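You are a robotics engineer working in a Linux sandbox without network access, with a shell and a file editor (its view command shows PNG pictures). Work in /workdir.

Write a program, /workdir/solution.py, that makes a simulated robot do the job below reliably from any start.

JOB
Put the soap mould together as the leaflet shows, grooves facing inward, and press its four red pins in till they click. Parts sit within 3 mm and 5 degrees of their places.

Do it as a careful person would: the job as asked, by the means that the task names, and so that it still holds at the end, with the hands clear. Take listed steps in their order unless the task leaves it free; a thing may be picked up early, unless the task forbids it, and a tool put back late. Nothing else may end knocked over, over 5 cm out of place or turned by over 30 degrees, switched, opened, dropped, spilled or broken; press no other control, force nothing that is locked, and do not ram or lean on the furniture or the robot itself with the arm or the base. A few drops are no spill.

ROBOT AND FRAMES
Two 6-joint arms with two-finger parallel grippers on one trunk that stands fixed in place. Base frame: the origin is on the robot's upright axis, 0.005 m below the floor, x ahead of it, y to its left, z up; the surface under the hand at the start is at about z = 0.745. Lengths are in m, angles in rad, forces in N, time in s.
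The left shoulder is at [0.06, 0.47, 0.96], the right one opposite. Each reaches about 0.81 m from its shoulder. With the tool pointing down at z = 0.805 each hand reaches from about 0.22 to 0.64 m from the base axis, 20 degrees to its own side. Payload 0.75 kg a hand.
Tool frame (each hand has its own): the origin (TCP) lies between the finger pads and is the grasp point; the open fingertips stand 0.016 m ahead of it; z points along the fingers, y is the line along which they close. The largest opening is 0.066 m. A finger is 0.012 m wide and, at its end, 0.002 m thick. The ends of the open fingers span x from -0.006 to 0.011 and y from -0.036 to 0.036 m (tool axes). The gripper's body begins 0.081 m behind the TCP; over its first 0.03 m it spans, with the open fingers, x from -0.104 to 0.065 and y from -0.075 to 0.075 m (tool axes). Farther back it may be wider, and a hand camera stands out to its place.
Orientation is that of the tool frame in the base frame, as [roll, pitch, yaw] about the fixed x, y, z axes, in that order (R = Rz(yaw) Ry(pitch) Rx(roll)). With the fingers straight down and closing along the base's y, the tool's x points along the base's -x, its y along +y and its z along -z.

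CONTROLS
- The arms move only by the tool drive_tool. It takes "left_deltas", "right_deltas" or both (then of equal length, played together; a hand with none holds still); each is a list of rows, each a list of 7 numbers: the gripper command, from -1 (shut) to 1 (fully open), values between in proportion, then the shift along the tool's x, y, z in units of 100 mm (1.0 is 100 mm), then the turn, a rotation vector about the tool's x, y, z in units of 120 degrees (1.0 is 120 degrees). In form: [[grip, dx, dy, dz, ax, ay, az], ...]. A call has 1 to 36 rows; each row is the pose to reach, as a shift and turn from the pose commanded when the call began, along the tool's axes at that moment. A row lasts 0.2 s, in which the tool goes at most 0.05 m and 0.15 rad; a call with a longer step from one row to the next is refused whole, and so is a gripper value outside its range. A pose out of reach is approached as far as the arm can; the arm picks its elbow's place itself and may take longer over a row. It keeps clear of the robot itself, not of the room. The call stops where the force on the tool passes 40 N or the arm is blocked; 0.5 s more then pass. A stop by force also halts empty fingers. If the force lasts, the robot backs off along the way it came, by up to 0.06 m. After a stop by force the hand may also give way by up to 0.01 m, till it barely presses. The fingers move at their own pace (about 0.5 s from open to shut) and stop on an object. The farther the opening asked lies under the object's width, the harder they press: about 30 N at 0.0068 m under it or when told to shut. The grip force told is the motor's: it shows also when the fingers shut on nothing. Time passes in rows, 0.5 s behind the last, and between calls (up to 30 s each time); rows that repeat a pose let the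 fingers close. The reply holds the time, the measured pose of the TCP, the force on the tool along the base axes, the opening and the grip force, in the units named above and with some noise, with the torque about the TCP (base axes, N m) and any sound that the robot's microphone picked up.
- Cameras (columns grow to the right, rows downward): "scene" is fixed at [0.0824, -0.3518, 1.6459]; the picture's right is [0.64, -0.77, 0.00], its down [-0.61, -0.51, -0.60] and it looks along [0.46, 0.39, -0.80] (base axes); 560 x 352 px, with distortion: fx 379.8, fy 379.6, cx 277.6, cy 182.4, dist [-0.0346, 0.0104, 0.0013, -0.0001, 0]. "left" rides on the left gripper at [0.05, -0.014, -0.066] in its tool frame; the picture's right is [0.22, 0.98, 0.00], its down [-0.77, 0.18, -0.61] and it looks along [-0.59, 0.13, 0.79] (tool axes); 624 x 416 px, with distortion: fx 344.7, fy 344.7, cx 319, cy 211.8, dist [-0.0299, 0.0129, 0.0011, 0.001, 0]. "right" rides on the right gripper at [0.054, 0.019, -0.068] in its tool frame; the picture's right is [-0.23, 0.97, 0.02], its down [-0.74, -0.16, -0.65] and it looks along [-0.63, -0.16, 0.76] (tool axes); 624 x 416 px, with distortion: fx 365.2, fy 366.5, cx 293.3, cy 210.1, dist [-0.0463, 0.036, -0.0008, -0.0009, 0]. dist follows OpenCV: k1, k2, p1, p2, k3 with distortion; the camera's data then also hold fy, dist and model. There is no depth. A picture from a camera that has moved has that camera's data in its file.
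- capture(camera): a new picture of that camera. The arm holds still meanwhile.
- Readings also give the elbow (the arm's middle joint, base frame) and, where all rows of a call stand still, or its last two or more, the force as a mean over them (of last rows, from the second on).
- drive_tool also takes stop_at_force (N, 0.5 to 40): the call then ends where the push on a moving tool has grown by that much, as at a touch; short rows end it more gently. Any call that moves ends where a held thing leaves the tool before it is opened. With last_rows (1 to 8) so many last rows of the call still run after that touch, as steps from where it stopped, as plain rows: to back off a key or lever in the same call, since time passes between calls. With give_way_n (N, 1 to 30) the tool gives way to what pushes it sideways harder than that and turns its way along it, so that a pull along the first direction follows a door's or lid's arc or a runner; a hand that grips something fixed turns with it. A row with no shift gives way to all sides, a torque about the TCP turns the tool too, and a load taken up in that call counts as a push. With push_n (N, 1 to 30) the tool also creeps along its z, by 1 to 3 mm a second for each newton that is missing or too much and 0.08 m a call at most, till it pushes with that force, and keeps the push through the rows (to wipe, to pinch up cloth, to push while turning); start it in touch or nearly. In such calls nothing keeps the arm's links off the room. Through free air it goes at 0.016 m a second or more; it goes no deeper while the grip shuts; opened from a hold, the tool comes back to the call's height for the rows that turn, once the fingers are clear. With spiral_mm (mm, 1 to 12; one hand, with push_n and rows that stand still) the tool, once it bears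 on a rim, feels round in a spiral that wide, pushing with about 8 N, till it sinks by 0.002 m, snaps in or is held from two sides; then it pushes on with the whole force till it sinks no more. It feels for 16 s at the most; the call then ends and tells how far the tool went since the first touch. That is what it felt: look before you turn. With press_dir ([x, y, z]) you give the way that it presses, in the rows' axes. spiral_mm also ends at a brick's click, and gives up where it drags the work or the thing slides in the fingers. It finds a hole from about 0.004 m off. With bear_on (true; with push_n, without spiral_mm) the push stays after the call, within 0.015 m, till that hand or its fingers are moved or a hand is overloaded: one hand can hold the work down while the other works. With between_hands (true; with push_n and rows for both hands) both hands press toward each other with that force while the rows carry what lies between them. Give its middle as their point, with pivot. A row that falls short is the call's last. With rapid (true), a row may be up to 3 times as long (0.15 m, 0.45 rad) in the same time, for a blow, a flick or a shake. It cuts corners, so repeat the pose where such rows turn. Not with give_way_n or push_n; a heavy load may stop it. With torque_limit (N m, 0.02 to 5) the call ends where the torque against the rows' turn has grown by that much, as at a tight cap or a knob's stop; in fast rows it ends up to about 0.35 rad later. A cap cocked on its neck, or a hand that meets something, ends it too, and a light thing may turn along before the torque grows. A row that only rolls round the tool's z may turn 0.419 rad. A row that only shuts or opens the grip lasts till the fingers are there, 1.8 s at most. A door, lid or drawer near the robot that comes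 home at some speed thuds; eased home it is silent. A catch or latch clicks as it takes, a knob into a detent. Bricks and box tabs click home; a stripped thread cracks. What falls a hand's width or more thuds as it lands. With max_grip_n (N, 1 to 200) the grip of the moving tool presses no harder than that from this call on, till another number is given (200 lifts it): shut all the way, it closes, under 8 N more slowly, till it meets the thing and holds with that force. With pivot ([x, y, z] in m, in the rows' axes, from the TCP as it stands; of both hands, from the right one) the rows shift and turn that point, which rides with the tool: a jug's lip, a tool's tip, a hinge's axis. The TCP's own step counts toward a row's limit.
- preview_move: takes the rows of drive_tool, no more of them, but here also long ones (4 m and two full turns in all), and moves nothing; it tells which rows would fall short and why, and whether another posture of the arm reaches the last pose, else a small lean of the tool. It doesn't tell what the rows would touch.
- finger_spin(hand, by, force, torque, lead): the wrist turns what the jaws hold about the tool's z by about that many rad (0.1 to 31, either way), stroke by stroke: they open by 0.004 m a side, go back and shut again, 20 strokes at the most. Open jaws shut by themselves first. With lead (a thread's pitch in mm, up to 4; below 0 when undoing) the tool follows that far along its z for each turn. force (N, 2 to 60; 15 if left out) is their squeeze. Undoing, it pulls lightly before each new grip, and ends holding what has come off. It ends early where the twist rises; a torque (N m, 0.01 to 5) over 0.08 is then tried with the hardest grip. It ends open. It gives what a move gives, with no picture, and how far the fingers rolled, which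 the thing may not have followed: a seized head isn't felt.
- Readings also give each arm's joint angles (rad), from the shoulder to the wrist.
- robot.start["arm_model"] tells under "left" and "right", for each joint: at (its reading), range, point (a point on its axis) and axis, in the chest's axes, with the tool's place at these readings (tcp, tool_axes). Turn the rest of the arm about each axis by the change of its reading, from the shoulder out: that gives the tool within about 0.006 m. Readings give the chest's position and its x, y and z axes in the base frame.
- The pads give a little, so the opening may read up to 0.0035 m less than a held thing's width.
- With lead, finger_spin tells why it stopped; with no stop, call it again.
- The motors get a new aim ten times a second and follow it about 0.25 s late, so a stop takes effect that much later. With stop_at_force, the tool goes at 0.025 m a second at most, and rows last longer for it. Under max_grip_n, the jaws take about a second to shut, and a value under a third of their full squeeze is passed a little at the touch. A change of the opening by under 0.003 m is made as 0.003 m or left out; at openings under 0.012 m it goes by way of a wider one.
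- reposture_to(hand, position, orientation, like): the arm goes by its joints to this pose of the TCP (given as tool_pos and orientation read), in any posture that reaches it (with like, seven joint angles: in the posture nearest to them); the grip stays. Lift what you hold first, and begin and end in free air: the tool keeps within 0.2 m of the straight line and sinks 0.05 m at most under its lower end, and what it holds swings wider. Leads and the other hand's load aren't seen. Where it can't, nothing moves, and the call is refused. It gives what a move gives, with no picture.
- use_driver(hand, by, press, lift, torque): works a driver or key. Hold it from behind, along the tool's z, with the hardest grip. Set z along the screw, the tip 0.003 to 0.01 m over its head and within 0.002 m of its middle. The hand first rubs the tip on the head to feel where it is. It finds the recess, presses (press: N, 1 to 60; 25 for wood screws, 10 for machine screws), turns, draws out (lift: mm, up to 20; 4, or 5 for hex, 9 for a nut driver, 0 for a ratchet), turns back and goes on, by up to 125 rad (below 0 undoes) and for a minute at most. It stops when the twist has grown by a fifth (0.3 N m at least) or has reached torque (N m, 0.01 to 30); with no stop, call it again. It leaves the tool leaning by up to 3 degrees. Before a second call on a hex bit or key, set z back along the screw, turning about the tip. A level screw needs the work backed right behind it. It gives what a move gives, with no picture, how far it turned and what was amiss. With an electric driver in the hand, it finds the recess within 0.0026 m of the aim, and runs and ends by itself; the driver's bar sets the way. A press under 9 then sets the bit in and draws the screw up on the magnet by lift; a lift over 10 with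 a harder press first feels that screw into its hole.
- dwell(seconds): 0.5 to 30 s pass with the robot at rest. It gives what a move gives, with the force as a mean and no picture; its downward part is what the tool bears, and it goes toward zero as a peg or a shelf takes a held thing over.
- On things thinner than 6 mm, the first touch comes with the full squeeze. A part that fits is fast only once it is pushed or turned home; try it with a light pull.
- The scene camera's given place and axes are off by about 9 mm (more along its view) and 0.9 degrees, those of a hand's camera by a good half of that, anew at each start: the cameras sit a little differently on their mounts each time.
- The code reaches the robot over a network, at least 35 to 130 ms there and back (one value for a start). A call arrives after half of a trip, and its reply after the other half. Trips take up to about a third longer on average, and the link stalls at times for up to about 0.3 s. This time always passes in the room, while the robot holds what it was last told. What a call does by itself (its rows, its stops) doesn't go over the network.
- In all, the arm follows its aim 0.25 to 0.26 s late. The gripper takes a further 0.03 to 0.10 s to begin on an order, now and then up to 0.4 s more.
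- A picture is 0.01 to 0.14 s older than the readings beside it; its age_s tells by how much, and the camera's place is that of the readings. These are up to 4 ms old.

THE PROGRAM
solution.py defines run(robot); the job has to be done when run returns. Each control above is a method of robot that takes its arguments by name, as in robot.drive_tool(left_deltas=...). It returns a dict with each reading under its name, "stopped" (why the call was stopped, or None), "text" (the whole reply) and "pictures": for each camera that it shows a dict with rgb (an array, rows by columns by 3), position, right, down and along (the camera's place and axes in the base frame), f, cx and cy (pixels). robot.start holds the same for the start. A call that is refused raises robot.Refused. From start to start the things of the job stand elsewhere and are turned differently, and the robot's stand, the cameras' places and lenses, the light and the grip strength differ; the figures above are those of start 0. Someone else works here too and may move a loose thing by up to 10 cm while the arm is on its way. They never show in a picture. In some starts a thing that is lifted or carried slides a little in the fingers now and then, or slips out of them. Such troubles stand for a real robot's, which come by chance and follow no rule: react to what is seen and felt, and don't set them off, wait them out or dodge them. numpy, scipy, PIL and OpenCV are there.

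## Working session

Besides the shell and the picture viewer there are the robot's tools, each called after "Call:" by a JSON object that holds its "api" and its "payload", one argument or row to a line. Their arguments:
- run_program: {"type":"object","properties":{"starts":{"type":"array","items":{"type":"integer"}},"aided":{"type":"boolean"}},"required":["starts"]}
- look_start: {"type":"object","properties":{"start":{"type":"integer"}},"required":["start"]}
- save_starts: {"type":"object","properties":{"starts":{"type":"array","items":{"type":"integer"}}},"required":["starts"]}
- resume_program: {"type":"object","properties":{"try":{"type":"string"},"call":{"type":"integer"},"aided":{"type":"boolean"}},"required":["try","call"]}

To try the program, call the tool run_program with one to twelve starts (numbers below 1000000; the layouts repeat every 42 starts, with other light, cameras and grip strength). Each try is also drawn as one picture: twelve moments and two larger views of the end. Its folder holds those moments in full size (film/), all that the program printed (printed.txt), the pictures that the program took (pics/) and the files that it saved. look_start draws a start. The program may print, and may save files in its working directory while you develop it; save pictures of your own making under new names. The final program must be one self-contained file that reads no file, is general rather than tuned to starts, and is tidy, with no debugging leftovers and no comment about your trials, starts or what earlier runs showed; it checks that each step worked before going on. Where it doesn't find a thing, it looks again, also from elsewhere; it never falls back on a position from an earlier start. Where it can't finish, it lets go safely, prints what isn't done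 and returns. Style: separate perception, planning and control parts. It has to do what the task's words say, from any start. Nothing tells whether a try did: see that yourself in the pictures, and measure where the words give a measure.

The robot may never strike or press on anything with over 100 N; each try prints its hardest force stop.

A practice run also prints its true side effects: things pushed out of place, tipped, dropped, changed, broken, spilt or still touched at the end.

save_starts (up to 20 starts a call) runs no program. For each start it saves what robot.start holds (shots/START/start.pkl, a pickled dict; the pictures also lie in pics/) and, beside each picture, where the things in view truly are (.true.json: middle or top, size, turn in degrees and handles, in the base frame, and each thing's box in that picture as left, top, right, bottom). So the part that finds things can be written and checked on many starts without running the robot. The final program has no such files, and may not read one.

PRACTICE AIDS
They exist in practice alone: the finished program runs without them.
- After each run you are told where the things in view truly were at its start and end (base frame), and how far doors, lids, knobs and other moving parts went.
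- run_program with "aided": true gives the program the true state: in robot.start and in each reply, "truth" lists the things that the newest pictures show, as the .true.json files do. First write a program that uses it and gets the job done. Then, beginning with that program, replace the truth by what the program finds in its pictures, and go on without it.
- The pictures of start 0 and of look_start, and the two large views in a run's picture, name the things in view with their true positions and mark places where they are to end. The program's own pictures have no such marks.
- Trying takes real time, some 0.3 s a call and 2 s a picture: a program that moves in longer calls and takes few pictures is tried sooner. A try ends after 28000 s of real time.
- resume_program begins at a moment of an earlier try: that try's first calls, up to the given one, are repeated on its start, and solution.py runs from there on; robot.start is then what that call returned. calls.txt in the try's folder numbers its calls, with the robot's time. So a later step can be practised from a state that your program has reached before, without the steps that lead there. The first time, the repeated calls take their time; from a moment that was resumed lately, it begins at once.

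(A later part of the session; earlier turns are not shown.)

```bash
cd /workdir; cat src/h_*
```

```text
# ==================================================================================================
# Planning: grasps, and the route of a part from the table to its seat
# ==================================================================================================

HOVER = 0.06  # how far over a grasp or a seat the straight moves begin
STAND_OFF = 0.006  # how far from a part a push begins
HAND_OVER_COST, PUT_DOWN_COST = 4.0, 4.5
LEANS = np.array([0, 4, 7, 10, 13]) * DEG  # a long wall let go at such a lean settles upright
SHAFT_HOLDS = 32, 22  # where a pin may be taken by its shaft, in mm from its point
FINGER_LEVELS = np.array([16, 12, 8, 4, 0, -5, -10, -16, -23, -32, -42, -52]) * MM


@dataclass
class Grasps:
    """Ways to hold a part: the TCP's poses in the part's frame, the widths gripped, and costs."""
    poses: np.ndarray
    widths: np.ndarray
    costs: np.ndarray

    def __getitem__(self, index):
        return Grasps(self.poses[index], self.widths[index], self.costs[index])


def bar_grasps(part):
    """Grasps over any long edge or face of a wall or divider, tilted along its length."""
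    size_x, size_y, size_z = part.size
    places = span({"long wall": 0.098, "short wall": 0.07}.get(part.kind, size_x / 2 - 0.014), 0.014)
    tilts = -41, -35, -27, -15, 0, 15, 27, 35, 41
    across = grid(places, tilts, (0, 180), [0], (0.021, 0.014), [size_y], [size_z])
    below = grid(span(0.04, 0.04), (-50, -25, 0, 25, 50), (0, 180), [180], [0.015], [size_y], [size_z])
    flat = grid(span(1, 0.5) * places[0], (-20, 0, 20), (0, 180), (-90, 90), [min(size_y, 0.011)],
                [size_z], [size_y])
    place, tilt, flip, roll, depth, width, height = np.vstack([across, below, flat]).T
    poses = (shift(place, 0, size_z / 2) @ turn("x", roll * DEG) @ shift(z=height / 2 - depth)
             @ turn("y", np.pi + tilt * DEG) @ turn("z", flip * DEG) @ shift(z=-FINGERTIP))
    costs = (place / (0.055 if "wall" in part.kind else 0.06)) ** 2 + (tilt / 50) ** 2 + 0.7 * (depth < 0.02)
    if part.kind == "long wall":  # held near an end, it may swing down by its own weight
        costs += (np.maximum(np.abs(place) - np.where(depth < 0.02, 0.056, 0.07), 0) / 0.01) ** 2
    return Grasps(poses, width, costs)


def pin_grasps(part):
    """Grasps on the head, which serve to set the pin, and on the shaft, which serve to pass it on."""
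    heights = np.array([HEAD_MIDDLE, *SHAFT_HOLDS]) * MM * part.scale
    height, tilt, flip, roll = grid(heights, (0, 25, 40, 48, 54, 60, 72, 85, 100, 115, 130), (0, 180),
                                    (0, 90, 180, 270)).T
    head = height == heights[0]
    poses = (shift(z=height) @ turn("z", roll * DEG) @ turn("y", np.pi + tilt * DEG) @ turn("z", flip * DEG)
             @ shift(z=np.where(head, 0.005, 0.0035) - FINGERTIP))
    end_on = poses[:, 2, :3] @ unit(np.array([0.05, 0, -0.075])) > 0.98  # to the hand's own camera
    return Grasps(poses, 2 * np.where(head, HEAD_RADIUS, PIN_RADIUS) * MM * part.scale, ~head + 0.6 * end_on)


def grasps_of(part):
    return pin_grasps(part) if part.kind == "pin" else bar_grasps(part)


def usable_grasps(arm, part):
    grasps = grasps_of(part)
    return grasps[arm.clears(part, grasps.poses)]


def grasp_of(arm):
    """The grasp by which an arm holds its load."""
    return Grasps(inverse(arm.hold)[None], np.array([arm.opening + 0.002]), np.zeros(1))


def shortage(value, enough, least):
    """A cost that grows to 1 as a value falls from enough to the least that will do."""
    return np.where(value < least, np.inf, (np.maximum(enough - value, 0) / (enough - least)) ** 2)


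def reach_costs(arm, tools, margin):
    """Costs of the postures for these tool poses and for hovering over them."""
    costs = [shortage(joint_margin(arm.solve(shift(z=z) @ tools)), 0.35, margin) for z in (0, HOVER + 0.03)]
    return 1.5 * np.maximum(*costs)


def stretch_costs(arm, tools):
    """Costs of fine work at these tool poses: the straighter the arm, the less sure its moves."""
    return 28 * shortage(arm.solve(shift(z=0.03) @ tools)[..., 2], 1.1, 0.33)


def body_costs(bench, arm, tools, least, ignore=()):
    """Costs of coming near the things with the hand's body, or near where the robot guards its own."""
    joints, hand, body = arm.solve(tools), arm.hand_balls(0.02), slice(2 * len(FINGER_BALLS), None)
    centres, radii = arm.balls(joints)
    to_things = bench.clearance(centres[:, body], radii[body], ignore)
    to_platform = box_distance(apply(arm.reported(joints), hand[:, :3]), *PLATFORM) - hand[:, 3]
    return shortage(np.minimum(to_things, to_platform.min(1) + 0.006), 0.022, least)


def lowest_tip(tools, openings):
    """The height of the lowest corner of the fingertips."""
    _, half_width, _, thickness = FINGER[0]
    up = tools[..., 2, :]
    return (up[..., 3] + FINGERTIP * up[..., 2] - half_width * np.abs(up[..., 0])
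            - (openings / 2 + thickness) * np.abs(up[..., 1]))


def finger_room(bench, tools, openings, ignore, levels=FINGER_LEVELS):
    """How far the fingers stay from the things near them as they come straight down to these poses."""
    edges = finger_points(0, levels)
    skin, room = np.concatenate([edges, edges * [0.3, 1, 1]], 1).reshape(-1, 3), np.empty(len(tools))
    outward = np.outer(np.repeat([0.5, -0.5], len(skin) // 2), [0, 1, 0])
    for some in batches(len(tools), 100):
        points = apply(tools[some], skin + openings[some, None, None] * outward)
        points = np.concatenate([points + [0, 0, z] for z in (0, 0.008, 0.02, 0.035)], 1)
        room[some] = bench.clearance(points, 0, ignore, table=False)
    return room


def pick_variants(part):
    """The poses, from where a part rests, into which the closing fingers may turn it; and their costs."""
    if part.kind == "pin":
        swivels, leans = np.vstack([grid([0], sorted(span(42, 7), key=abs)),
                                    grid((-20, 20, -35, 35), (0, -12, 12))]).T * DEG
        pivot = inverse(part.pose) @ shift(*apply(part.pose, [0, 0, np.mean(SHAFT_HOLDS) * MM]))
        rolls = turn("z", np.arctan2(part.pose[2, 1], part.pose[2, 0]) + leans)
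        return pivot @ turn("z", swivels) @ inverse(pivot) @ rolls, 4 * np.abs(leans) + 15 * np.abs(swivels)
    leans = np.array([0, -8, 8, -15, 15, -22, 22] if "wall" in part.kind else [0, -4, 4, -8, 8]) * DEG
    pivot = shift(z=part.size[2] / 2) @ shift(*0.008 * part.pose[2, :3])
    return pivot @ turn("x", leans) @ inverse(pivot), 2 * (leans != 0) + (leans / (8 * DEG)) ** 2


def pick_openings(bench, part, tools, widths):
    """For each grasp, the opening that best clears the part and its neighbours, and a cost."""
    margins, costs = np.array([0.007, 0.005, 0.0035, 0.0025]), []
    if part.kind == "pin":  # only its shaft swivels surely
        skew = np.abs(tools[:, :3, 1] @ part.pose[:3, 2])
        barred, widths, give = (skew > 0.1) & (widths > 0.01), widths + 0.026 * skew, 0.003
    else:
        barred, widths, give = False, widths + 0.012 * np.abs(tools[:, 2, 1]), 0.009
    lying = part.pose[2, 2] < 0.9  # so perhaps beside what doesn't give way
    caution = (16 if lying else 6) * (1 + bench.setbacks / 2)
    for margin in margins:
        tips = finger_room(bench, tools, widths + 2 * margin, [part], FINGER_LEVELS[:1])
        flanks = finger_room(bench, tools, widths + 2 * margin, [part])
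        costs.append(3 * shortage(margin, 0.007, 0.002) + 4 * shortage(tips, 0.006, 0)
                     + caution * shortage(flanks, 0.004, -give))
    return widths + 2 * margins[np.argmin(costs, 0)], np.where(barred, np.inf, np.min(costs, 0))


def pick_costs(bench, arm, part, grasps):
    """Costs (variants x grasps) of picking a part up; a variant is tried only where it may be better."""
    variants, extras = pick_variants(part)
    table = np.full((len(variants), len(grasps.poses)), np.inf)
    for k, (variant, extra) in enumerate(zip(variants, extras)):
        tools = part.pose @ variant @ grasps.poses
        costs = extra + reach_costs(arm, tools, 0.1) + shortage(-np.abs(tools[:, 2, 1]), -0.1, -0.75)
        costs += 3 * shortage(lowest_tip(tools, grasps.widths + 0.008) - bench.table, 0.001, -0.0045)
        if (left := costs < table.min(0)).any():
            costs[left] += body_costs(bench, arm, tools[left], 0.005)
        if (left := costs < table.min(0)).any():
            table[k, left] = costs[left] + pick_openings(bench, part, tools[left], grasps.widths[left])[1]
    return table


def seat_variants(part):
    """The poses, from its seat, in which a part may be let go; and their costs."""
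    if part.kind == "long wall":
        edge = shift(y=part.size[1] / 2)
        off_liner = shift(y=-(0.1 + LINER[2] * np.tan(LEANS)) * MM)
        return off_liner @ edge @ turn("x", -LEANS) @ inverse(edge), (LEANS > 0) + (LEANS / (8 * DEG)) ** 2
    steps = {"short wall": 1, "pin": 24}.get(part.kind, 2)
    return turn("z", np.arange(steps) * 2 * np.pi / steps), np.zeros(steps)


def place_costs(bench, arm, part, index, grasps, margin=0.1):
    """Costs (variants x grasps) of setting a part into a seat."""
    variants, extra = seat_variants(part)
    gone = [part] + [stray for stray in bench.strays if stray.kind == part.kind]
    proud = shift(z=0.006 * (part.kind == "pin"))
    tools = ((proud @ bench.seat_pose(part.kind, index) @ variants)[:, None] @ grasps.poses).reshape(-1, 4, 4)
    costs = np.where(tools[:, 2, 2] < -0.35, np.repeat(extra, len(grasps.poses)) + 1 + tools[:, 2, 2], np.inf)
    if (left := np.isfinite(costs)).any():
        costs[left] += reach_costs(arm, tools[left], margin) + stretch_costs(arm, tools[left])
    if (left := np.isfinite(costs)).any():
        costs[left] += body_costs(bench, arm, tools[left], 0.06 * margin, gone)
    if (left := np.isfinite(costs)).any():
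        openings = np.tile(grasps.widths, len(variants))[left] + 0.012
        costs[left] += shortage(finger_room(bench, tools[left], openings, gone), 0.008, 0.035 * margin)
    return costs.reshape(len(variants), -1)


def plan_press(bench, pin):
    """The arm, and its pose, with the edge of its shut fingertips on a pin's head."""
    azimuth, tilt, flip = grid(np.arange(0, 360, 15), np.arange(8, 62, 4), (0, 180)).T * DEG
    tools = (shift(*pin.top) @ turn("z", azimuth) @ turn("y", np.pi - tilt)
             @ shift(-FINGER[0, 1], 0, -FINGERTIP) @ turn("z", flip))
    home = shift(z=-bench.misses(pin)[0, 2]) @ tools
    costs = np.array([reach_costs(arm, tools, 0.08) + body_costs(bench, arm, home, 0.004, [pin])
                      + 2 * tilt ** 2 + bench.whim(len(tools)) for arm in bench.arms])
    if not np.isfinite(costs.min()):
        raise Setback("no hand reaches the pin's head")
    hand, k = np.unravel_index(costs.argmin(), costs.shape)
    return bench.arms[hand], tools[k]


def touching_poses(bench, part, spot, way, opening):
    """Poses in which a finger touches a part at a spot, or with its flank near it; openings and costs."""
    azimuth, tilt, roll = grid(np.arange(0, 360, 15), np.arange(5, 56, 7), np.arange(0, 360, 20)).T * DEG
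    tools = turn("z", azimuth) @ turn("y", np.pi - tilt) @ turn("z", roll)
    corners = apply(tools, finger_points(opening, FINGER_LEVELS[:1])[0])
    tools[:, :3, 3] = spot - corners[range(len(tools)), (corners @ way).argmax(1)]
    tools = tools[np.max([joint_margin(arm.solve(tools)) for arm in bench.arms], 0) > 0]
    edges = finger_points(opening, np.arange(FINGERTIP, -0.04, -0.003)).reshape(-1, 3)
    skin = apply(tools, np.r_[edges, edges * [0.3, 1, 1]]) - spot
    ahead, thickness = skin @ way, np.abs(way @ part.pose[:3, :3]) @ part.size
    aside = skin - ahead[..., None] * way
    facing = (part.distance(spot + 0.004 * way + aside) < 0.001) & (ahead < thickness + 2 * STAND_OFF)
    depths = facing * (ahead + 0.06 * length(aside))
    wedging = (depths / (length(aside) + 0.001)).max(1)
    costs = 6 * shortage(-wedging, 0, -0.7) + depths.max(1) / 0.004 + 2 * (1 + tools[:, 2, 2])
    return shift(*np.outer(-way, (facing * ahead).max(1))) @ tools, np.full(len(tools), opening), costs


def plan_push(bench, part, spots, step):
    """The arm, its pose and its opening to push a part by a step at the first spot that suits; or None."""
    options = [touching_poses(bench, part, spot, unit(step), opening)
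               for spot in spots for opening in (0, 0.045)]
    tools, openings, costs = map(np.concatenate, zip(*options))
    costs += np.repeat(np.arange(len(options)) // 2, [len(option[0]) for option in options]) ** 2 / 20
    lowest = lowest_tip(tools, openings) - bench.base.pose[2, 3] - BOARD[2] * MM
    costs += 0.8 * (openings > 0) + shortage(lowest, 0.005, -0.008)
    costs += np.abs(lowest) / 0.015  # lest the part tip over
    for way in (step, -STAND_OFF * unit(step)):
        tools, openings, costs = (each[np.isfinite(costs)] for each in (tools, openings, costs))
        costs += shortage(finger_room(bench, shift(*way) @ tools, openings, [part]), 0.006, 0.002)
    costs = np.array([costs + reach_costs(arm, tools, 0.06) + 0.2 * stretch_costs(arm, tools)
                      + body_costs(bench, arm, tools, 0.006) + bench.whim(len(tools)) for arm in bench.arms])
    if not np.isfinite(costs).any():
        return None
    hand, k = np.unravel_index(costs.argmin(), costs.shape)
    note(" push plan", costs.min(), hand, openings[k], part.pose[:3, :3].T @ tools[k, :3, 2], part.pose[:3, :3].T @ tools[k, :3, 1], apply(inverse(part.pose) @ tools[k], [0, openings[k] / 2, FINGERTIP]) / MM)  #DBG
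    return bench.arms[hand], tools[k], openings[k]


def helpful_pushes(bench, wall):
    """Pushes that may make a short wall drop home: their merit, part, spots, way and length."""
    mates = [part for part in bench.mould if part.kind == "long wall"]
    proper, actual = bench.crossings(wall.kind, wall.seat, (LAP, "long wall"))
    along, across, sunk = apply(inverse(wall.pose), actual).T / wall.scale / MM
    sides, lodged = np.sign(along), sunk < 3
    overhangs, misses = CORNER_Y - np.abs(along), bench.misses(wall) / MM
    splays = ((actual - proper) * unit(proper - proper.mean(0))).sum(1) / MM
    note(" STUCK", "overhang", overhangs, "across", across, "sunk", sunk, "splay", splays)  #DBG
    for k, (mate, side) in enumerate(zip(mates, sides)):
        if lodged.any():
            room = overhangs[k] + splays[k] + LINER_PLAY + NOTCH_PLAY
            end = [[side * wall.shape.high[0] / MM, 0, 18 + sunk[k] * 0.8]]
            yield min(side * (sides * overhangs)[lodged].mean(), room), wall, end, [-side, 0, 0], room
        if lodged[k]:
            room, end = splays[k] + LINER_PLAY, np.sign(apply(inverse(mate.pose), actual[k])[0])
            spots = grid(end * np.array([85, 55, 20, -20, 127]), [-WALL_THICKNESS / 2], (12, 34))
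            yield min(-overhangs[k], room), mate, spots, [0, 1, 0], room
        on_liner, inward = 2 < LAP - sunk[k] < 7, misses[int(side > 0), 1]
        if not lodged.any() and LAP - sunk[k] > 2:
            yield -0.5 * on_liner, wall, [[side * 62, 0, WALL_HEIGHT]], [0, 0, -1], 3
< truncated lines 260-290 >
..._balls(0.04), np.empty((len(grasps.poses), len(poses)))
    for some in batches(len(table), 40):
        tools = poses @ grasps.poses[some, None]
        costs = np.where(tools[..., 2, 2] < 0.15, 1 + tools[..., 2, 2], np.inf)
        for back in (0, HOVER):
            left = np.isfinite(costs)
            costs[left] += shortage(joint_margin(arm.solve(tools[left] @ shift(z=-back))), 0.5, 0.2)
        left = np.isfinite(costs)
        lowest = (apply(tools[left], hand[:, :3])[..., 2] - hand[:, 3]).min(1)
        costs[left] += shortage(lowest - bench.table, 0.12, 0.06)
        table[some] = costs
    return table


def hand_over_costs(bench, part, giver, given, taken):
    """Costs (given x taken grasps) of passing a part to the other hand."""
    def hands(arm, grasps, back):
        balls = np.array([arm.hand_balls(width + 0.014) for width in grasps.widths])
        return apply(grasps.poses @ shift(z=-back), balls[..., :3]), balls[0, :, 3]

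    poses, taker = meeting_poses(bench, part), bench.other(giver)
    coming = [hands(taker, taken, back) for back in np.linspace(0, HOVER, 4)]
    waiting, radii = hands(giver, given, 0)
    gaps = np.min([[gap_between((centres, radii), balls) for centres in waiting] for balls in coming], 0)
    taking = meeting_costs(bench, taker, taken, poses)
    best = np.array([(giving + taking).min(1) for giving in meeting_costs(bench, giver, given, poses)])
    return HAND_OVER_COST + 2 * shortage(gaps, 0.03, 0.008) + 0.3 * best


def plan_meeting(bench, giver, grasp):
    """The pose at which the giver is to hold its load out for the other hand to take it by a grasp."""
    taker, poses = bench.other(giver), meeting_poses(bench, giver.load)
    held = grasp_of(giver)
    costs = meeting_costs(bench, giver, held, poses)[0] + meeting_costs(bench, taker, grasp[None], poses)[0]
    giving, taking = giver.solve(poses @ held.poses), taker.solve(poses @ grasp.poses)
    costs += 0.15 * (travel(giver.joints, giving) + travel(taker.joints, taking)) + 0.5 * (1 - poses[:, 2, 2])
    for k in np.argsort(costs)[:np.isfinite(costs).sum()]:
        balls = giver.balls(giving[k]), taker.balls(taking[k], grasp.widths + 0.014)
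        free = min(bench.clearance(*giver.balls(giving[k], loaded=True)), bench.clearance(*balls[1]))
        if gap_between(*balls) > 0.004 and free > ELBOW_ROOM:
            return poses[k]
    raise Setback("the hands find no place to meet")


def resting_places(bench, part):
    """Poses in which a part may be put down on a free part of the table, and their costs."""
    x, y, yaw = grid(np.arange(0.26, 0.68, 0.05), np.arange(-0.42, 0.6, 0.06), np.arange(0, 360, 30)).T
    poses, balls = shift(x, y, bench.table) @ turn("z", yaw * DEG), part.balls()
    if part.kind == "pin":
        poses = poses @ shift(z=PIN_RADIUS * MM) @ turn("y", PIN_SLOPE - np.pi / 2)
    gaps = bench.clearance(apply(poses, balls[:, :3]), balls[:, 3], table=False)
    insets = bench.insets(part, poses)
    costs = 3 * shortage(gaps, 0.08, 0.025) + 3 * shortage(insets, 0.1, 0.04) + bench.whim(len(poses))
    best = np.argsort(costs)[:400]
    return poses[best], costs[best] + PUT_DOWN_COST


def table_costs(bench, arm, tools, widths):
    """Costs of holding a part by these tool poses while it rests on a free part of the table."""
    costs = 3 * shortage(lowest_tip(tools, widths + 0.008) - bench.table, 0.001, -0.003)
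    costs += shortage(-tools[..., 2, 2], 0.7, 0.4)
    left = np.isfinite(costs)
    costs[left] += reach_costs(arm, tools[left], 0.1)
    return costs


def plan_put_down(bench, arm, poses, costs):
    """The cost and the tool's pose for putting its load down at the best of some resting places."""
    part, rolls = arm.load, np.arange(0, 360, 15 if arm.load.kind == "pin" else 90) * DEG
    if part.kind == "pin":
        variants, extra = turn("z", rolls), 0
    else:
        heights = np.abs(turn("x", rolls)[:, 2, :3]) @ part.size / 2
        variants = shift(z=heights) @ turn("x", rolls) @ shift(z=-heights[0])
        extra = 30 * (rolls != 0) + 60 * ("divider" in part.kind)
    tools = poses[:, None] @ variants @ inverse(arm.hold)
    costs = costs[:, None] + extra + table_costs(bench, arm, tools, arm.opening)
    if (left := np.isfinite(costs)).any():
        costs[left] += body_costs(bench, arm, tools[left], 0.005)
    return costs.min(), tools.reshape(-1, 4, 4)[costs.argmin()]


def plan_lay_aside(bench, arm):
    """The tool's pose for putting down a load that is not wanted now."""
    cost, tool = plan_put_down(bench, arm, *resting_places(bench, arm.load))
    if not np.isfinite(cost):
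        raise Setback(f"there is no room to put the {arm.load.kind} down")
    return tool


@dataclass
class Step:
    """The next thing to do with a part, and the cost of its whole route to a seat."""
    cost: float
    target: object  # a grasp, a pose of the tool or the index of a seat
    action: str
    arm: Arm
    part: Part


class Router:
    """Plans by which hands, grasps and halts on the table the parts of one kind go to their seats."""

    def __init__(self, bench, kind):
        self.bench, self.sample = bench, Part(kind, np.eye(4), bench.base.scale)
        self.grasps = {arm: usable_grasps(arm, self.sample) for arm in bench.arms}
        self.passes = {arm: hand_over_costs(bench, self.sample, arm, own, self.grasps[bench.other(arm)])
                       for arm, own in self.grasps.items()}

    def onward(self, index, places, handling):
        """The costs of going on to a seat: from each hand's grasps, and from each resting place."""
        bench, held, own = self.bench, {}, {}
        for arm, grasps in self.grasps.items():
            own[arm] = grasps.costs + 2 * bench.whim(len(grasps.costs))
            held[arm] = own[arm] + place_costs(bench, arm, self.sample, index, grasps).min(0)
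        for arm in bench.arms * 3:
            resting = places + np.min([(handling[each] + held[each]).min(1) for each in bench.arms], 0)
            passed = (self.passes[arm] + held[bench.other(arm)]).min(1)
            halted = np.inf if "divider" in self.sample.kind else (handling[arm] + resting[:, None]).min(0)
            held[arm] = np.minimum(held[arm], own[arm] + np.minimum(passed, halted))
        return held, resting

    def steps_in_hand(self, arm, index, held, poses, resting):
        bench, part, other = self.bench, arm.load, self.bench.other(arm)
        passed = hand_over_costs(bench, part, arm, grasp_of(arm), self.grasps[other])[0] + held[other]
        fitted = place_costs(bench, arm, part, index, grasp_of(arm), 0.03).min()
        taken = self.grasps[other][passed.argmin()]
        return [Step(fitted + 2 * arm.failures ** 2, index, "fit", arm, part),
                Step(passed.min() + arm.failures ** 2, taken, "hand over", arm, part),
                Step(*plan_put_down(bench, arm, poses, resting), "put down", arm, part)]

    def next_step(self, seats):
        """Shares the parts out among the open seats, and gives the step to begin with."""
        bench, kind, table = self.bench, self.sample.kind, []
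        poses, places = resting_places(bench, self.sample)
        handling = {arm: np.array([table_costs(bench, arm, pose @ own.poses, own.widths) for pose in poses])
                    for arm, own in self.grasps.items()}
        onward = [self.onward(index, places, handling) for index in seats]
        for arm in [arm for arm in bench.arms if arm.load]:
            table.append([self.steps_in_hand(arm, index, held, poses, resting)
                          for index, (held, resting) in zip(seats, onward)])
        for part in [part for part in bench.loose if part.kind == kind]:
            picks = {arm: pick_costs(bench, arm, part, grasps).min(0) for arm, grasps in self.grasps.items()}
            totals = [{arm: picks[arm] + held[arm] for arm in picks} for held, _ in onward]
            table.append([[Step(costs.min(), self.grasps[arm][costs.argmin()], "pick", arm, part)
                           for arm, costs in total.items()] for total in totals])
        table = [[min(steps, key=lambda step: step.cost) for steps in row] for row in table]
        costs = np.reshape([[min(step.cost, 999) for step in row] for row in table], (-1, len(seats)))
        note(" costs", costs)  #DBG
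        weights = np.c_[[1.0 if row[0].action == "pick" else 1.3 for row in table]]
        options = [(table[j][k], k) for j, k in zip(*linear_sum_assignment(weights * costs))
                   if costs[j, k] < 999]
        step = min(options, key=lambda option: self.rank(*option))[0] if options else None
        if not step or step.action == "pick" and any(arm.load for arm in bench.arms):
            raise Setback(f"there is no way to put in a {kind}")
        return step

    def rank(self, step, order):
        """What is in a hand goes first, then what lies in the way; of long parts, the far one first."""
        far_first = order * ("long" in step.part.kind)
        return step.action == "pick", step.part not in self.bench.strays, far_first, step.cost


# ==================================================================================================
# Planning: making room, by drawing the base a little nearer or sliding the block off a pin
# ==================================================================================================

DRAW_COST, SLIDE_COST = 3.0, 3.0
LEEWAY = 0.038  # how far either may end from where it stood
FRICTION_RADIUS = 0.15  # the distance from the base's middle at which the table's friction acts


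def far_side_cost(bench):
    wall = Part("long wall", np.eye(4), bench.base.scale)
    usable = [(arm, usable_grasps(arm, wall)) for arm in bench.arms]
    return min((place_costs(bench, arm, wall, 0, own) + own.costs).min() for arm, own in usable)


def drawn(base, hook, distance):
    """The base's pose after a point on it has been drawn some way toward the robot."""
    lever = np.array([-hook[1], hook[0]]) / FRICTION_RADIUS
    slide = np.linalg.solve(np.eye(2) + np.outer(lever, lever), [0, -distance])
    return base.pose @ shift(*slide) @ turn("z", lever @ slide / FRICTION_RADIUS)


def plan_hook(bench, arm, hook):
    """The tool's pose, and its cost, with the shut fingertips on the board just behind the liner."""
    azimuth, tilt, roll = grid(np.arange(-90, 91, 15), np.arange(15, 60, 5), np.arange(0, 360, 15)).T * DEG
    tools = turn("z", azimuth) @ turn("y", np.pi - tilt) @ turn("z", roll) @ shift(z=-FINGERTIP)
    tools = shift(*apply(bench.base.pose, hook + [0, 0.014, 0])) @ shift(z=-lowest_tip(tools, 0)) @ tools
    costs = reach_costs(arm, tools, 0.1) + body_costs(bench, arm, tools, 0.008)
    costs += 8 * (tools[:, :3, 2] @ bench.base.pose[:3, 1]) ** 2
    return tools[costs.argmin()], costs.min()


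def plan_draw(bench):
    """The arm, its pose, the point on the liner's far edge and the distance to draw it; or None."""
    base, pose = bench.base, bench.base.pose
    best, least = None, far_side_cost(bench)
    gaps = np.array([part.gap_to(base) for part in bench.loose])
    note("far side", least)  #DBG
    for along in span(0.09, 0.03) if least > DRAW_COST else ():
        hook = np.array([along, LINER[1] / 2 * MM, BOARD[2] * MM]) * base.scale
        plans = [(*plan_hook(bench, arm, hook), arm) for arm in bench.arms]
        tool, strain, arm = min(plans, key=lambda plan: plan[1])
        for distance in np.arange(0.012, 0.06, 0.007):
            base.pose = drawn(base, hook, distance)
            stray = offset(base.pose, bench.homes["base"].pose)
            if length(stray[:2]) < LEEWAY and abs(stray[5]) < 20 * DEG:
                crowding = np.minimum(gaps, 0.012) - [part.gap_to(base) for part in bench.loose]
                cost = DRAW_COST + 0.2 * strain + far_side_cost(bench)
                cost += (crowding.max(initial=0) / 0.008) ** 2
                if cost < least:
                    best, least = (arm, tool, hook, distance), cost
            base.pose = pose
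    note("draw", least, *((best[0].side, best[1][:3, 2], best[2] / MM, best[3] / MM) if best else ()))  #DBG
    return best


def easiest_pick(bench, part):
    return min(pick_costs(bench, arm, part, usable_grasps(arm, part)).min() for arm in bench.arms)


def block_slides(bench, block):
    """The motions along the table that the block has room for, those that leave the pins freest first."""
    home = bench.homes.setdefault("block", Part("block", block.pose, block.scale))
    x, y, yaw = grid(span(0.04, 0.005), span(0.04, 0.005), span(0.16, 0.08)).T[:, None] * np.c_[0:1:4j]
    motions = shift(x, y) @ shift(*block.middle) @ turn("z", yaw) @ shift(*-block.middle)
    poses, costs = motions[-1] @ block.pose, 2 * np.hypot(x[-1], y[-1])
    free = bench.insets(block, poses) > min(*bench.insets(block, block.pose[None]), 0.03)
    free &= length(apply(motions[-1], block.middle) - home.middle) < LEEWAY
    free &= np.abs(np.sin(yaw_of(poses) - yaw_of(home.pose))) < 0.3
    for part in bench.resting:
        if part is not block and part.gap_to(block) < 0.09:
            balls = part.balls()
            gaps = np.array([block.distance(apply(inverse(stage) @ part.pose, balls[:, :3])) - balls[:, 3]
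                             for stage in motions])
            free &= gaps.min((0, 2)) > min(gaps[0].min(), 0.007) - 0.001
            if part.kind == "pin":
                costs += shortage(gaps[-1], 0.065, -0.02).sum(1)
    return motions[-1, free][np.argsort(costs[free])]


def plan_slide(bench):
    """If the block makes a pin hard to take: the arm, the block, a grasp and the motion to slide it by."""
    block = next((part for part in bench.loose if part.kind == "block"), None)
    near = [part for part in bench.loose if block and part.kind == "pin" and part.gap_to(block) < 0.05]
    before = np.minimum([easiest_pick(bench, pin) for pin in near], 99)
    if not (before > SLIDE_COST - 2 * bench.setbacks).any():
        return None
    grasps, pose = grasps_of(block), block.pose
    picks = [pick_costs(bench, arm, block, grasps)[0] + grasps.costs for arm in bench.arms]
    for motion in block_slides(bench, block)[:40]:
        tools = motion @ pose @ grasps.poses
        costs = np.add(picks, [body_costs(bench, arm, tools, 0.008) for arm in bench.arms])
        costs += shortage(finger_room(bench, tools, grasps.widths + 0.008, [block]), 0.008, 0.002)
        if np.isfinite(costs.min()):
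            block.pose = motion @ pose
            gain = sum(before - np.minimum([easiest_pick(bench, pin) for pin in near], 99))
            block.pose = pose
            note(" block slide", before, gain, (apply(motion, block.middle) - block.middle) / MM)  #DBG
            if gain > 1 / (1 + bench.setbacks):
                hand, k = np.unravel_index(costs.argmin(), costs.shape)
                return bench.arms[hand], block, grasps[k], motion
            if before.max() < 99:
                break
    return None
```

```bash
cd /workdir; cat src/g_*; cat tools/n.sh; cat dev/moves.py
```

```text
# ==================================================================================================
# Planning: ways through free air, and places to look from
# ==================================================================================================

ELBOW_ROOM = 0.025  # kept from everything in free air
JOINT_PACE = np.array([1.6, 1.6, 1.3, 1.0, 1.0, 1.0])  # relative time that a radian takes


def travel(start, goal):
    return length((goal - start) * JOINT_PACE)


def gap_between(first, second):
    """The gap between two sets of balls, or between each pair of many."""
    (a, a_radii), (b, b_radii) = first, second
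    squares = (a * a).sum(-1)[..., :, None] + (b * b).sum(-1)[..., None, :] - 2 * a @ b.swapaxes(-1, -2)
    return (np.sqrt(np.abs(squares)) - a_radii[:, None] - b_radii).min((-1, -2))


def rooms(bench, arm, joints):
    """In each posture, the room to the things, over the table, to the arm's post and the other arm."""
    centres, radii = balls = arm.balls(joints, loaded=True)
    shoulder = arm.mount[:3, 3]
    aloft = (centres[..., 2] - radii).min(-1) - bench.table - WALL_HEIGHT * MM  # over things unknown
    off_post = (box_distance(centres, shoulder * [1, 1, 0], shoulder) - radii).min(-1) - POST_RADIUS
    apart = gap_between(balls, bench.other(arm).balls(loaded=True))
    return np.stack([bench.clearance(*balls), aloft, off_post, apart], -1)


def joint_path(corners, step):
    legs = [np.linspace(a, b, int(travel(a, b) / step) + 2)[1:] for a, b in zip(corners, corners[1:])]
    return np.vstack([corners[0], *legs])


def plan_transit(bench, arm, goal):
    """Postures by way of which the arm gets to the goal without touching anything, or None."""
    start, lift = arm.joints, np.array([0, -1, 0, 0, 0, 0])
    ends, vias = rooms(bench, arm, np.array([start, goal])), [[]]
    for amount in (0.08, 0.16, 0.3, 0.5):
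        first, last = start + amount * lift, goal + amount * lift
        vias += [[first], [last], [(first + last) / 2], [first, last]]
        for waist in (start[0], goal[0], 0):
            vias.append([first, np.r_[waist, REST[1:3], (start + goal)[3:] / 2], last])
    scatter = np.random.default_rng(0).normal(size=(40, 6)) * [0.3, 0.3, 0.3, 0.6, 0.4, 0.6]
    vias += [[start + 0.1 * lift, (start + goal) / 2 + 0.3 * lift + s, goal + 0.1 * lift] for s in scatter]
    tools = arm.tool(np.array([start, goal]))
    backward, inward, upward = tools @ shift(z=-0.07), shift(-0.05, 0, 0.05) @ tools, shift(z=0.07) @ tools
    exits = arm.solve(np.array([backward, inward, upward]))
    vias += [[first, last] for first in (start, *exits[:, 0]) for last in (*exits[:, 1], goal)]
    vias += [[first, REST + 1.5 * s, last] for first, last in exits[:2] for s in scatter]
    ways = [np.array([start, *(np.clip(q, JOINT_LOW, JOINT_HIGH) for q in via), goal]) for via in vias]
    for way in sorted(ways, key=lambda way: travel(way[:-1], way[1:]).sum()):
        path = joint_path(way, 0.06)
        needed = (ends[:, None] + 0.06 * travel(way[[0, -1], None], path)[..., None]).min(0)
        if (rooms(bench, arm, path) > np.minimum(needed, ELBOW_ROOM) - 0.003).all():
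            return way
    return None


def plan_retreat(bench, arm):
    """The pose to which an open hand draws back from the other hand's load."""
    angle, distance = grid(np.arange(-45, 46, 15) * DEG, (0.05, 0.07, 0.09, 0.11)).T
    goals, halfway = (arm.tool() @ shift(far * np.sin(angle), 0, -far * np.cos(angle))
                      for far in (distance, distance / 3))
    other, postures = bench.other(arm), arm.solve(goals)
    free = np.minimum(rooms(bench, arm, postures).min(1), ELBOW_ROOM)
    free += np.minimum(gap_between(arm.balls(arm.solve(halfway)), other.balls()), 0.01)
    merit = free + np.minimum(joint_margin(postures), 0.05) - 0.01 * np.abs(angle) - 0.05 * distance
    return goals[merit.argmax()]


def viewpoints(arm, target, distances, slants):
    """Postures from which the camera has the target in the part of its picture that is free."""
    bearings = [(distance, slant, azimuth) for distance in distances for slant in np.multiply(slants, DEG)
                for azimuth in np.linspace(0, 2 * np.pi, int(24 * np.sin(slant)) + 1, endpoint=False)]
    distance, slant, azimuth = np.array(bearings).T[..., None]
    cameras = (shift(*target) @ turn("z", azimuth) @ turn("y", slant + np.pi) @ shift(z=-distance)
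               @ turn("z", np.arange(0, 360, 20) * DEG) @ turn("x", -0.25))
    joints = arm.solve(cameras.reshape(-1, 4, 4) @ inverse(arm.eye))
    return joints[joint_margin(joints) > 0.1]


def first_free(bench, arm, postures, others=()):
    """The first of these postures that has room, also when the other arm takes some other postures."""
    other, blocked = bench.other(arm), []
    for batch in np.array_split(postures, len(postures) // 40 + 1):
        x, y, _ = arm.tool(batch)[:, :3, 3].T
        free = (rooms(bench, arm, batch).min(1) > 1.2 * ELBOW_ROOM) & (x < 0.72) & (np.abs(y) < 0.6)
        for joints in others:
            free &= gap_between(arm.balls(batch), other.balls(joints, loaded=True)) > ELBOW_ROOM
        for posture in batch[free]:
            if all(travel(posture, each) > 0.8 for each in blocked):
                if not other.load or plan_transit(bench, arm, posture) is not None:
                    return posture
                blocked.append(posture)
    raise Setback(f"the {arm.side} hand finds no place to look from")


def plan_look(bench, arm, target, distance, earlier=()):
    """A handy posture to look down on a target, from another direction than the earlier views."""
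    postures = viewpoints(arm, target, (distance, 1.3 * distance), (0, 12, 24, 36, 48))
    sight = arm.camera(postures)[:, :3, 3] - target
    cost = 0.3 * travel(arm.joints, postures) - 3 * unit(sight)[:, 2] + 2 * length(sight) / distance
    for view in earlier:
        cost += 4 * np.maximum(0.55 - length(unit(sight) - unit(view.pose[:3, 3] - target)), 0)
    return first_free(bench, arm, postures[np.argsort(cost + 2 * bench.whim(len(cost)))])


def levers(points, pivot):
    """How each point moves (3 x 6) with a twist about the pivot."""
    return np.array([np.c_[np.eye(3), np.cross(point - pivot, np.eye(3))] for point in points])


def plan_watch(bench, arm, others, part=None):
    """A posture from which to measure best where a part is; by default, the other hand's load.

    The other arm will take the given postures; the first of them is the one that matters most.
    """
    holder, lens = bench.other(arm), View(arm.picture, [arm], arm)
    part = part or Part(holder.load.kind, holder.tool(others[0]) @ holder.hold, holder.load.scale)
    scene = [other for other in bench.resting if other is not part]
    rows = part.shape.outline(np.array([1.0, 0, 1]))
    rows = rows[np.linspace(0, len(rows) - 1, 36).astype(int)]
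    points, tangents = apply(part.pose, rows[:, :3] * part.scale), rows[:, 3:6] @ part.pose[:3, :3].T
    postures = viewpoints(arm, part.middle, (0.15, 0.19, 0.24, 0.3, 0.38), (15, 30, 42, 54, 64, 73))
    cameras = arm.camera(postures)
    local, rays = apply(inverse(cameras), points), cameras[:, None, :3, 3] - points
    pixels, directions, distances = lens.pixels(local), unit(rays), length(rays)
    shows = np.all([lens.shows(pixels + step) for step in grid((-12, 12), (-12, 12))], 0)
    for centre, radius in zip(*holder.balls(others[0])):
        along = np.clip((directions * (centre - points)).sum(-1), 0, distances)
        shows &= length(points + along[..., None] * directions - centre) > 1.15 * radius
    for k, point in enumerate(points):
        shows[:, k] &= cast_rays(point, directions[:, k], scene)[0] > distances[:, k]
    normals = np.cross(tangents, directions) * (shows / (0.002 * distances))[..., None]
    slopes = np.einsum("nka,kai->nki", normals, levers(points, part.pose[:3, 3]))
    prior = hold_spread(holder.tool(others[0]), part)
    covariance = np.linalg.inv(slopes.swapaxes(1, 2) @ slopes + np.linalg.inv(prior))
    marks = levers(apply(part.pose, part.marks[:-1]), part.pose[:3, 3]) * [[1], [1], [0.6]]
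    variance = np.einsum("mai,nij,maj->nm", marks, covariance, marks, optimize=True)
    sight = directions.mean(1)
    grazing = np.maximum(0.5 - np.abs(sight @ part.pose[:3, 1]), 0) * (part.kind != "pin")
    grazing += 1.5 * np.maximum(0.42 - sight[:, 2], 0)  # against the room's edges
    grazing += 3 * np.maximum(0.62 - sight[:, 2], 0) * (part.kind == "long divider")  # white on white
    cost = np.sqrt(variance.max(1)) / MM + grazing - 0.4 * shows.mean(1)
    cost += 0.025 * travel(arm.joints, postures)
    if bench.setbacks:  # from another side than before
        cost += np.maximum(0.6 - length(sight - unit(arm.lookout - part.middle)), 0)
    posture = first_free(bench, arm, postures[np.argsort(cost + 2 * bench.whim(len(cost)))], others)
    k = np.argmin(length(postures - posture)); note(" watcher", np.sqrt(variance[k].max()) / MM, shows[k].mean(), rays[k].mean(0) @ part.pose[:3, :3] / MM)  #DBG
    return posture


def plan_calibration(bench, arm, count):
    """Postures that show the base and together tell most about the arm's errors, in a handy order."""
    middle = bench.base.middle
    postures = viewpoints(arm, middle, (0.2, 0.27, 0.36), (0, 15, 30, 45))
    centres, radii = arm.balls(postures)
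    safe = (centres[..., 2] - radii).min(1) > bench.table + 0.11
    safe &= (apply(inverse(bench.base.pose), centres)[..., 1] + radii).max(1) < 0.1
    postures = postures[safe & (np.abs(postures[:, 3]) < 1.6)]
    postures = postures[rooms(bench, arm, postures).min(1) > 0.05]
    errors, cameras = arm.errors, arm.camera(postures)
    changed = [motion @ cameras for motion in (*shift(*0.03 * np.eye(3)), turn("z", 0.03))]
    changed.append(frame(cameras[:, :3, :3], middle + 1.03 * (cameras[:, :3, 3] - middle)))
    for change in np.diag(ERROR_SPREAD):
        arm.set_errors(errors + change)
        changed.append(arm.camera(postures))
    arm.set_errors(errors)
    slopes = [offset(poses, cameras) / np.repeat(CAMERA_SLACK, 3) for poses in changed]
    gains = np.einsum("ink,jnk,n->nij", slopes, slopes, 0.25 / length(cameras[:, :3, 3] - middle))
    known, chosen = np.eye(len(slopes)), []
    for _ in range(count):
        worth = np.linalg.slogdet(known + gains)[1]
        worth[chosen] = -np.inf
        chosen.append(worth.argmax())
        known += gains[chosen[-1]]
    chosen.sort(key=lambda k: postures[k, 5])
    trip = [postures[chosen.pop(0)]]
    while chosen:
        trip.append(postures[chosen.pop(travel(trip[-1], postures[chosen]).argmin())])
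    return trip
#!/bin/bash
# n.sh run from to [pattern]
awk -v a=$2 -v b=$3 '$1>=a && $1<=b' runs/$1/notes.txt | grep -E "${4:- AT |CAUGHT|THROUGH|feel|SETBACK|press|TEXT}" | sed -E 's/^ *([0-9]+) +[0-9.]+ +/\1 /; s/([0-9]\.[0-9]{2})[0-9]/\1/g' | cut -c1-${W:-170}
# moves.py run name [from to]: when the true places of things of a name changed
exec(open('/workdir/dev/load.py').read())
seen=[];a,b=(int(sys.argv[3]),int(sys.argv[4])) if len(sys.argv)>3 else (0,1e9)
for c,n,kw,r in records('runs/'+sys.argv[1]):
    for t in r.get('truth') or []:
        if sys.argv[2] in t['name'] and all(length(np.subtract(t['centre'],s))>.003 for s in seen):
            seen.append(t['centre'])
            if a<=c<=b:print(c,t['name'],t['centre'],t['yaw'])
```

```bash
cd /workdir; W=170 tools/n.sh 039_start150 560 600; cd dev; python moves.py ../runs/039_start150 "pin" 555 600 | tail -20
```

```text
560 press 8 7.35 [-1.6 -1.9 20.4] [2.9 2.4 10.6]
561 press 5 7.70 [-1.7 -1.9 19.0] [-5.6 -6.6 8.5]
562 press 8 7.15 [-1.8 -2.1 14.5] [2.8 2.9 10.4]
563 press 5 7.63 [-1.8 -2.3 14.0] [-5.7 -7.0 8.4]
564 press 8 7.99 [-1.6 -1.9 10.8] [1.6 2.5 11.0]
565 press 8 6.76 [-1.8 -2.2 8.8] [1.3 2.4 9.7]
566 press 8 8.93 [-2.2 -2.4 7.4] [1.7 1.2 11.9]
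567 TEXT None ['heard: snap']
567 press 11 8.30 [-2.4 -2.6 2.2] [1.4 3.4 11.3]
582 TEXT stopped in row 5 (left hand): the held thing left the tool; the commanded pose is now the measured one ['heard: thud', 'stopped in row 5 (left hand): the held th
582 SETBACK the pin slipped out of the left handTraceback (most recent call last):
  File "/workdir/dev/moves.py", line 4, in <module>
    for c,n,kw,r in records('runs/'+sys.argv[1]):
                    ~~~~~~~^^^^^^^^^^^^^^^^^^^^^
  File "/workdir/dev/harness.py", line 64, in records
    f=open(d+'/rec.pkl','rb');out=[]
FileNotFoundError: [Errno 2] No such file or directory: 'runs/../runs/039_start150/rec.pkl'
```

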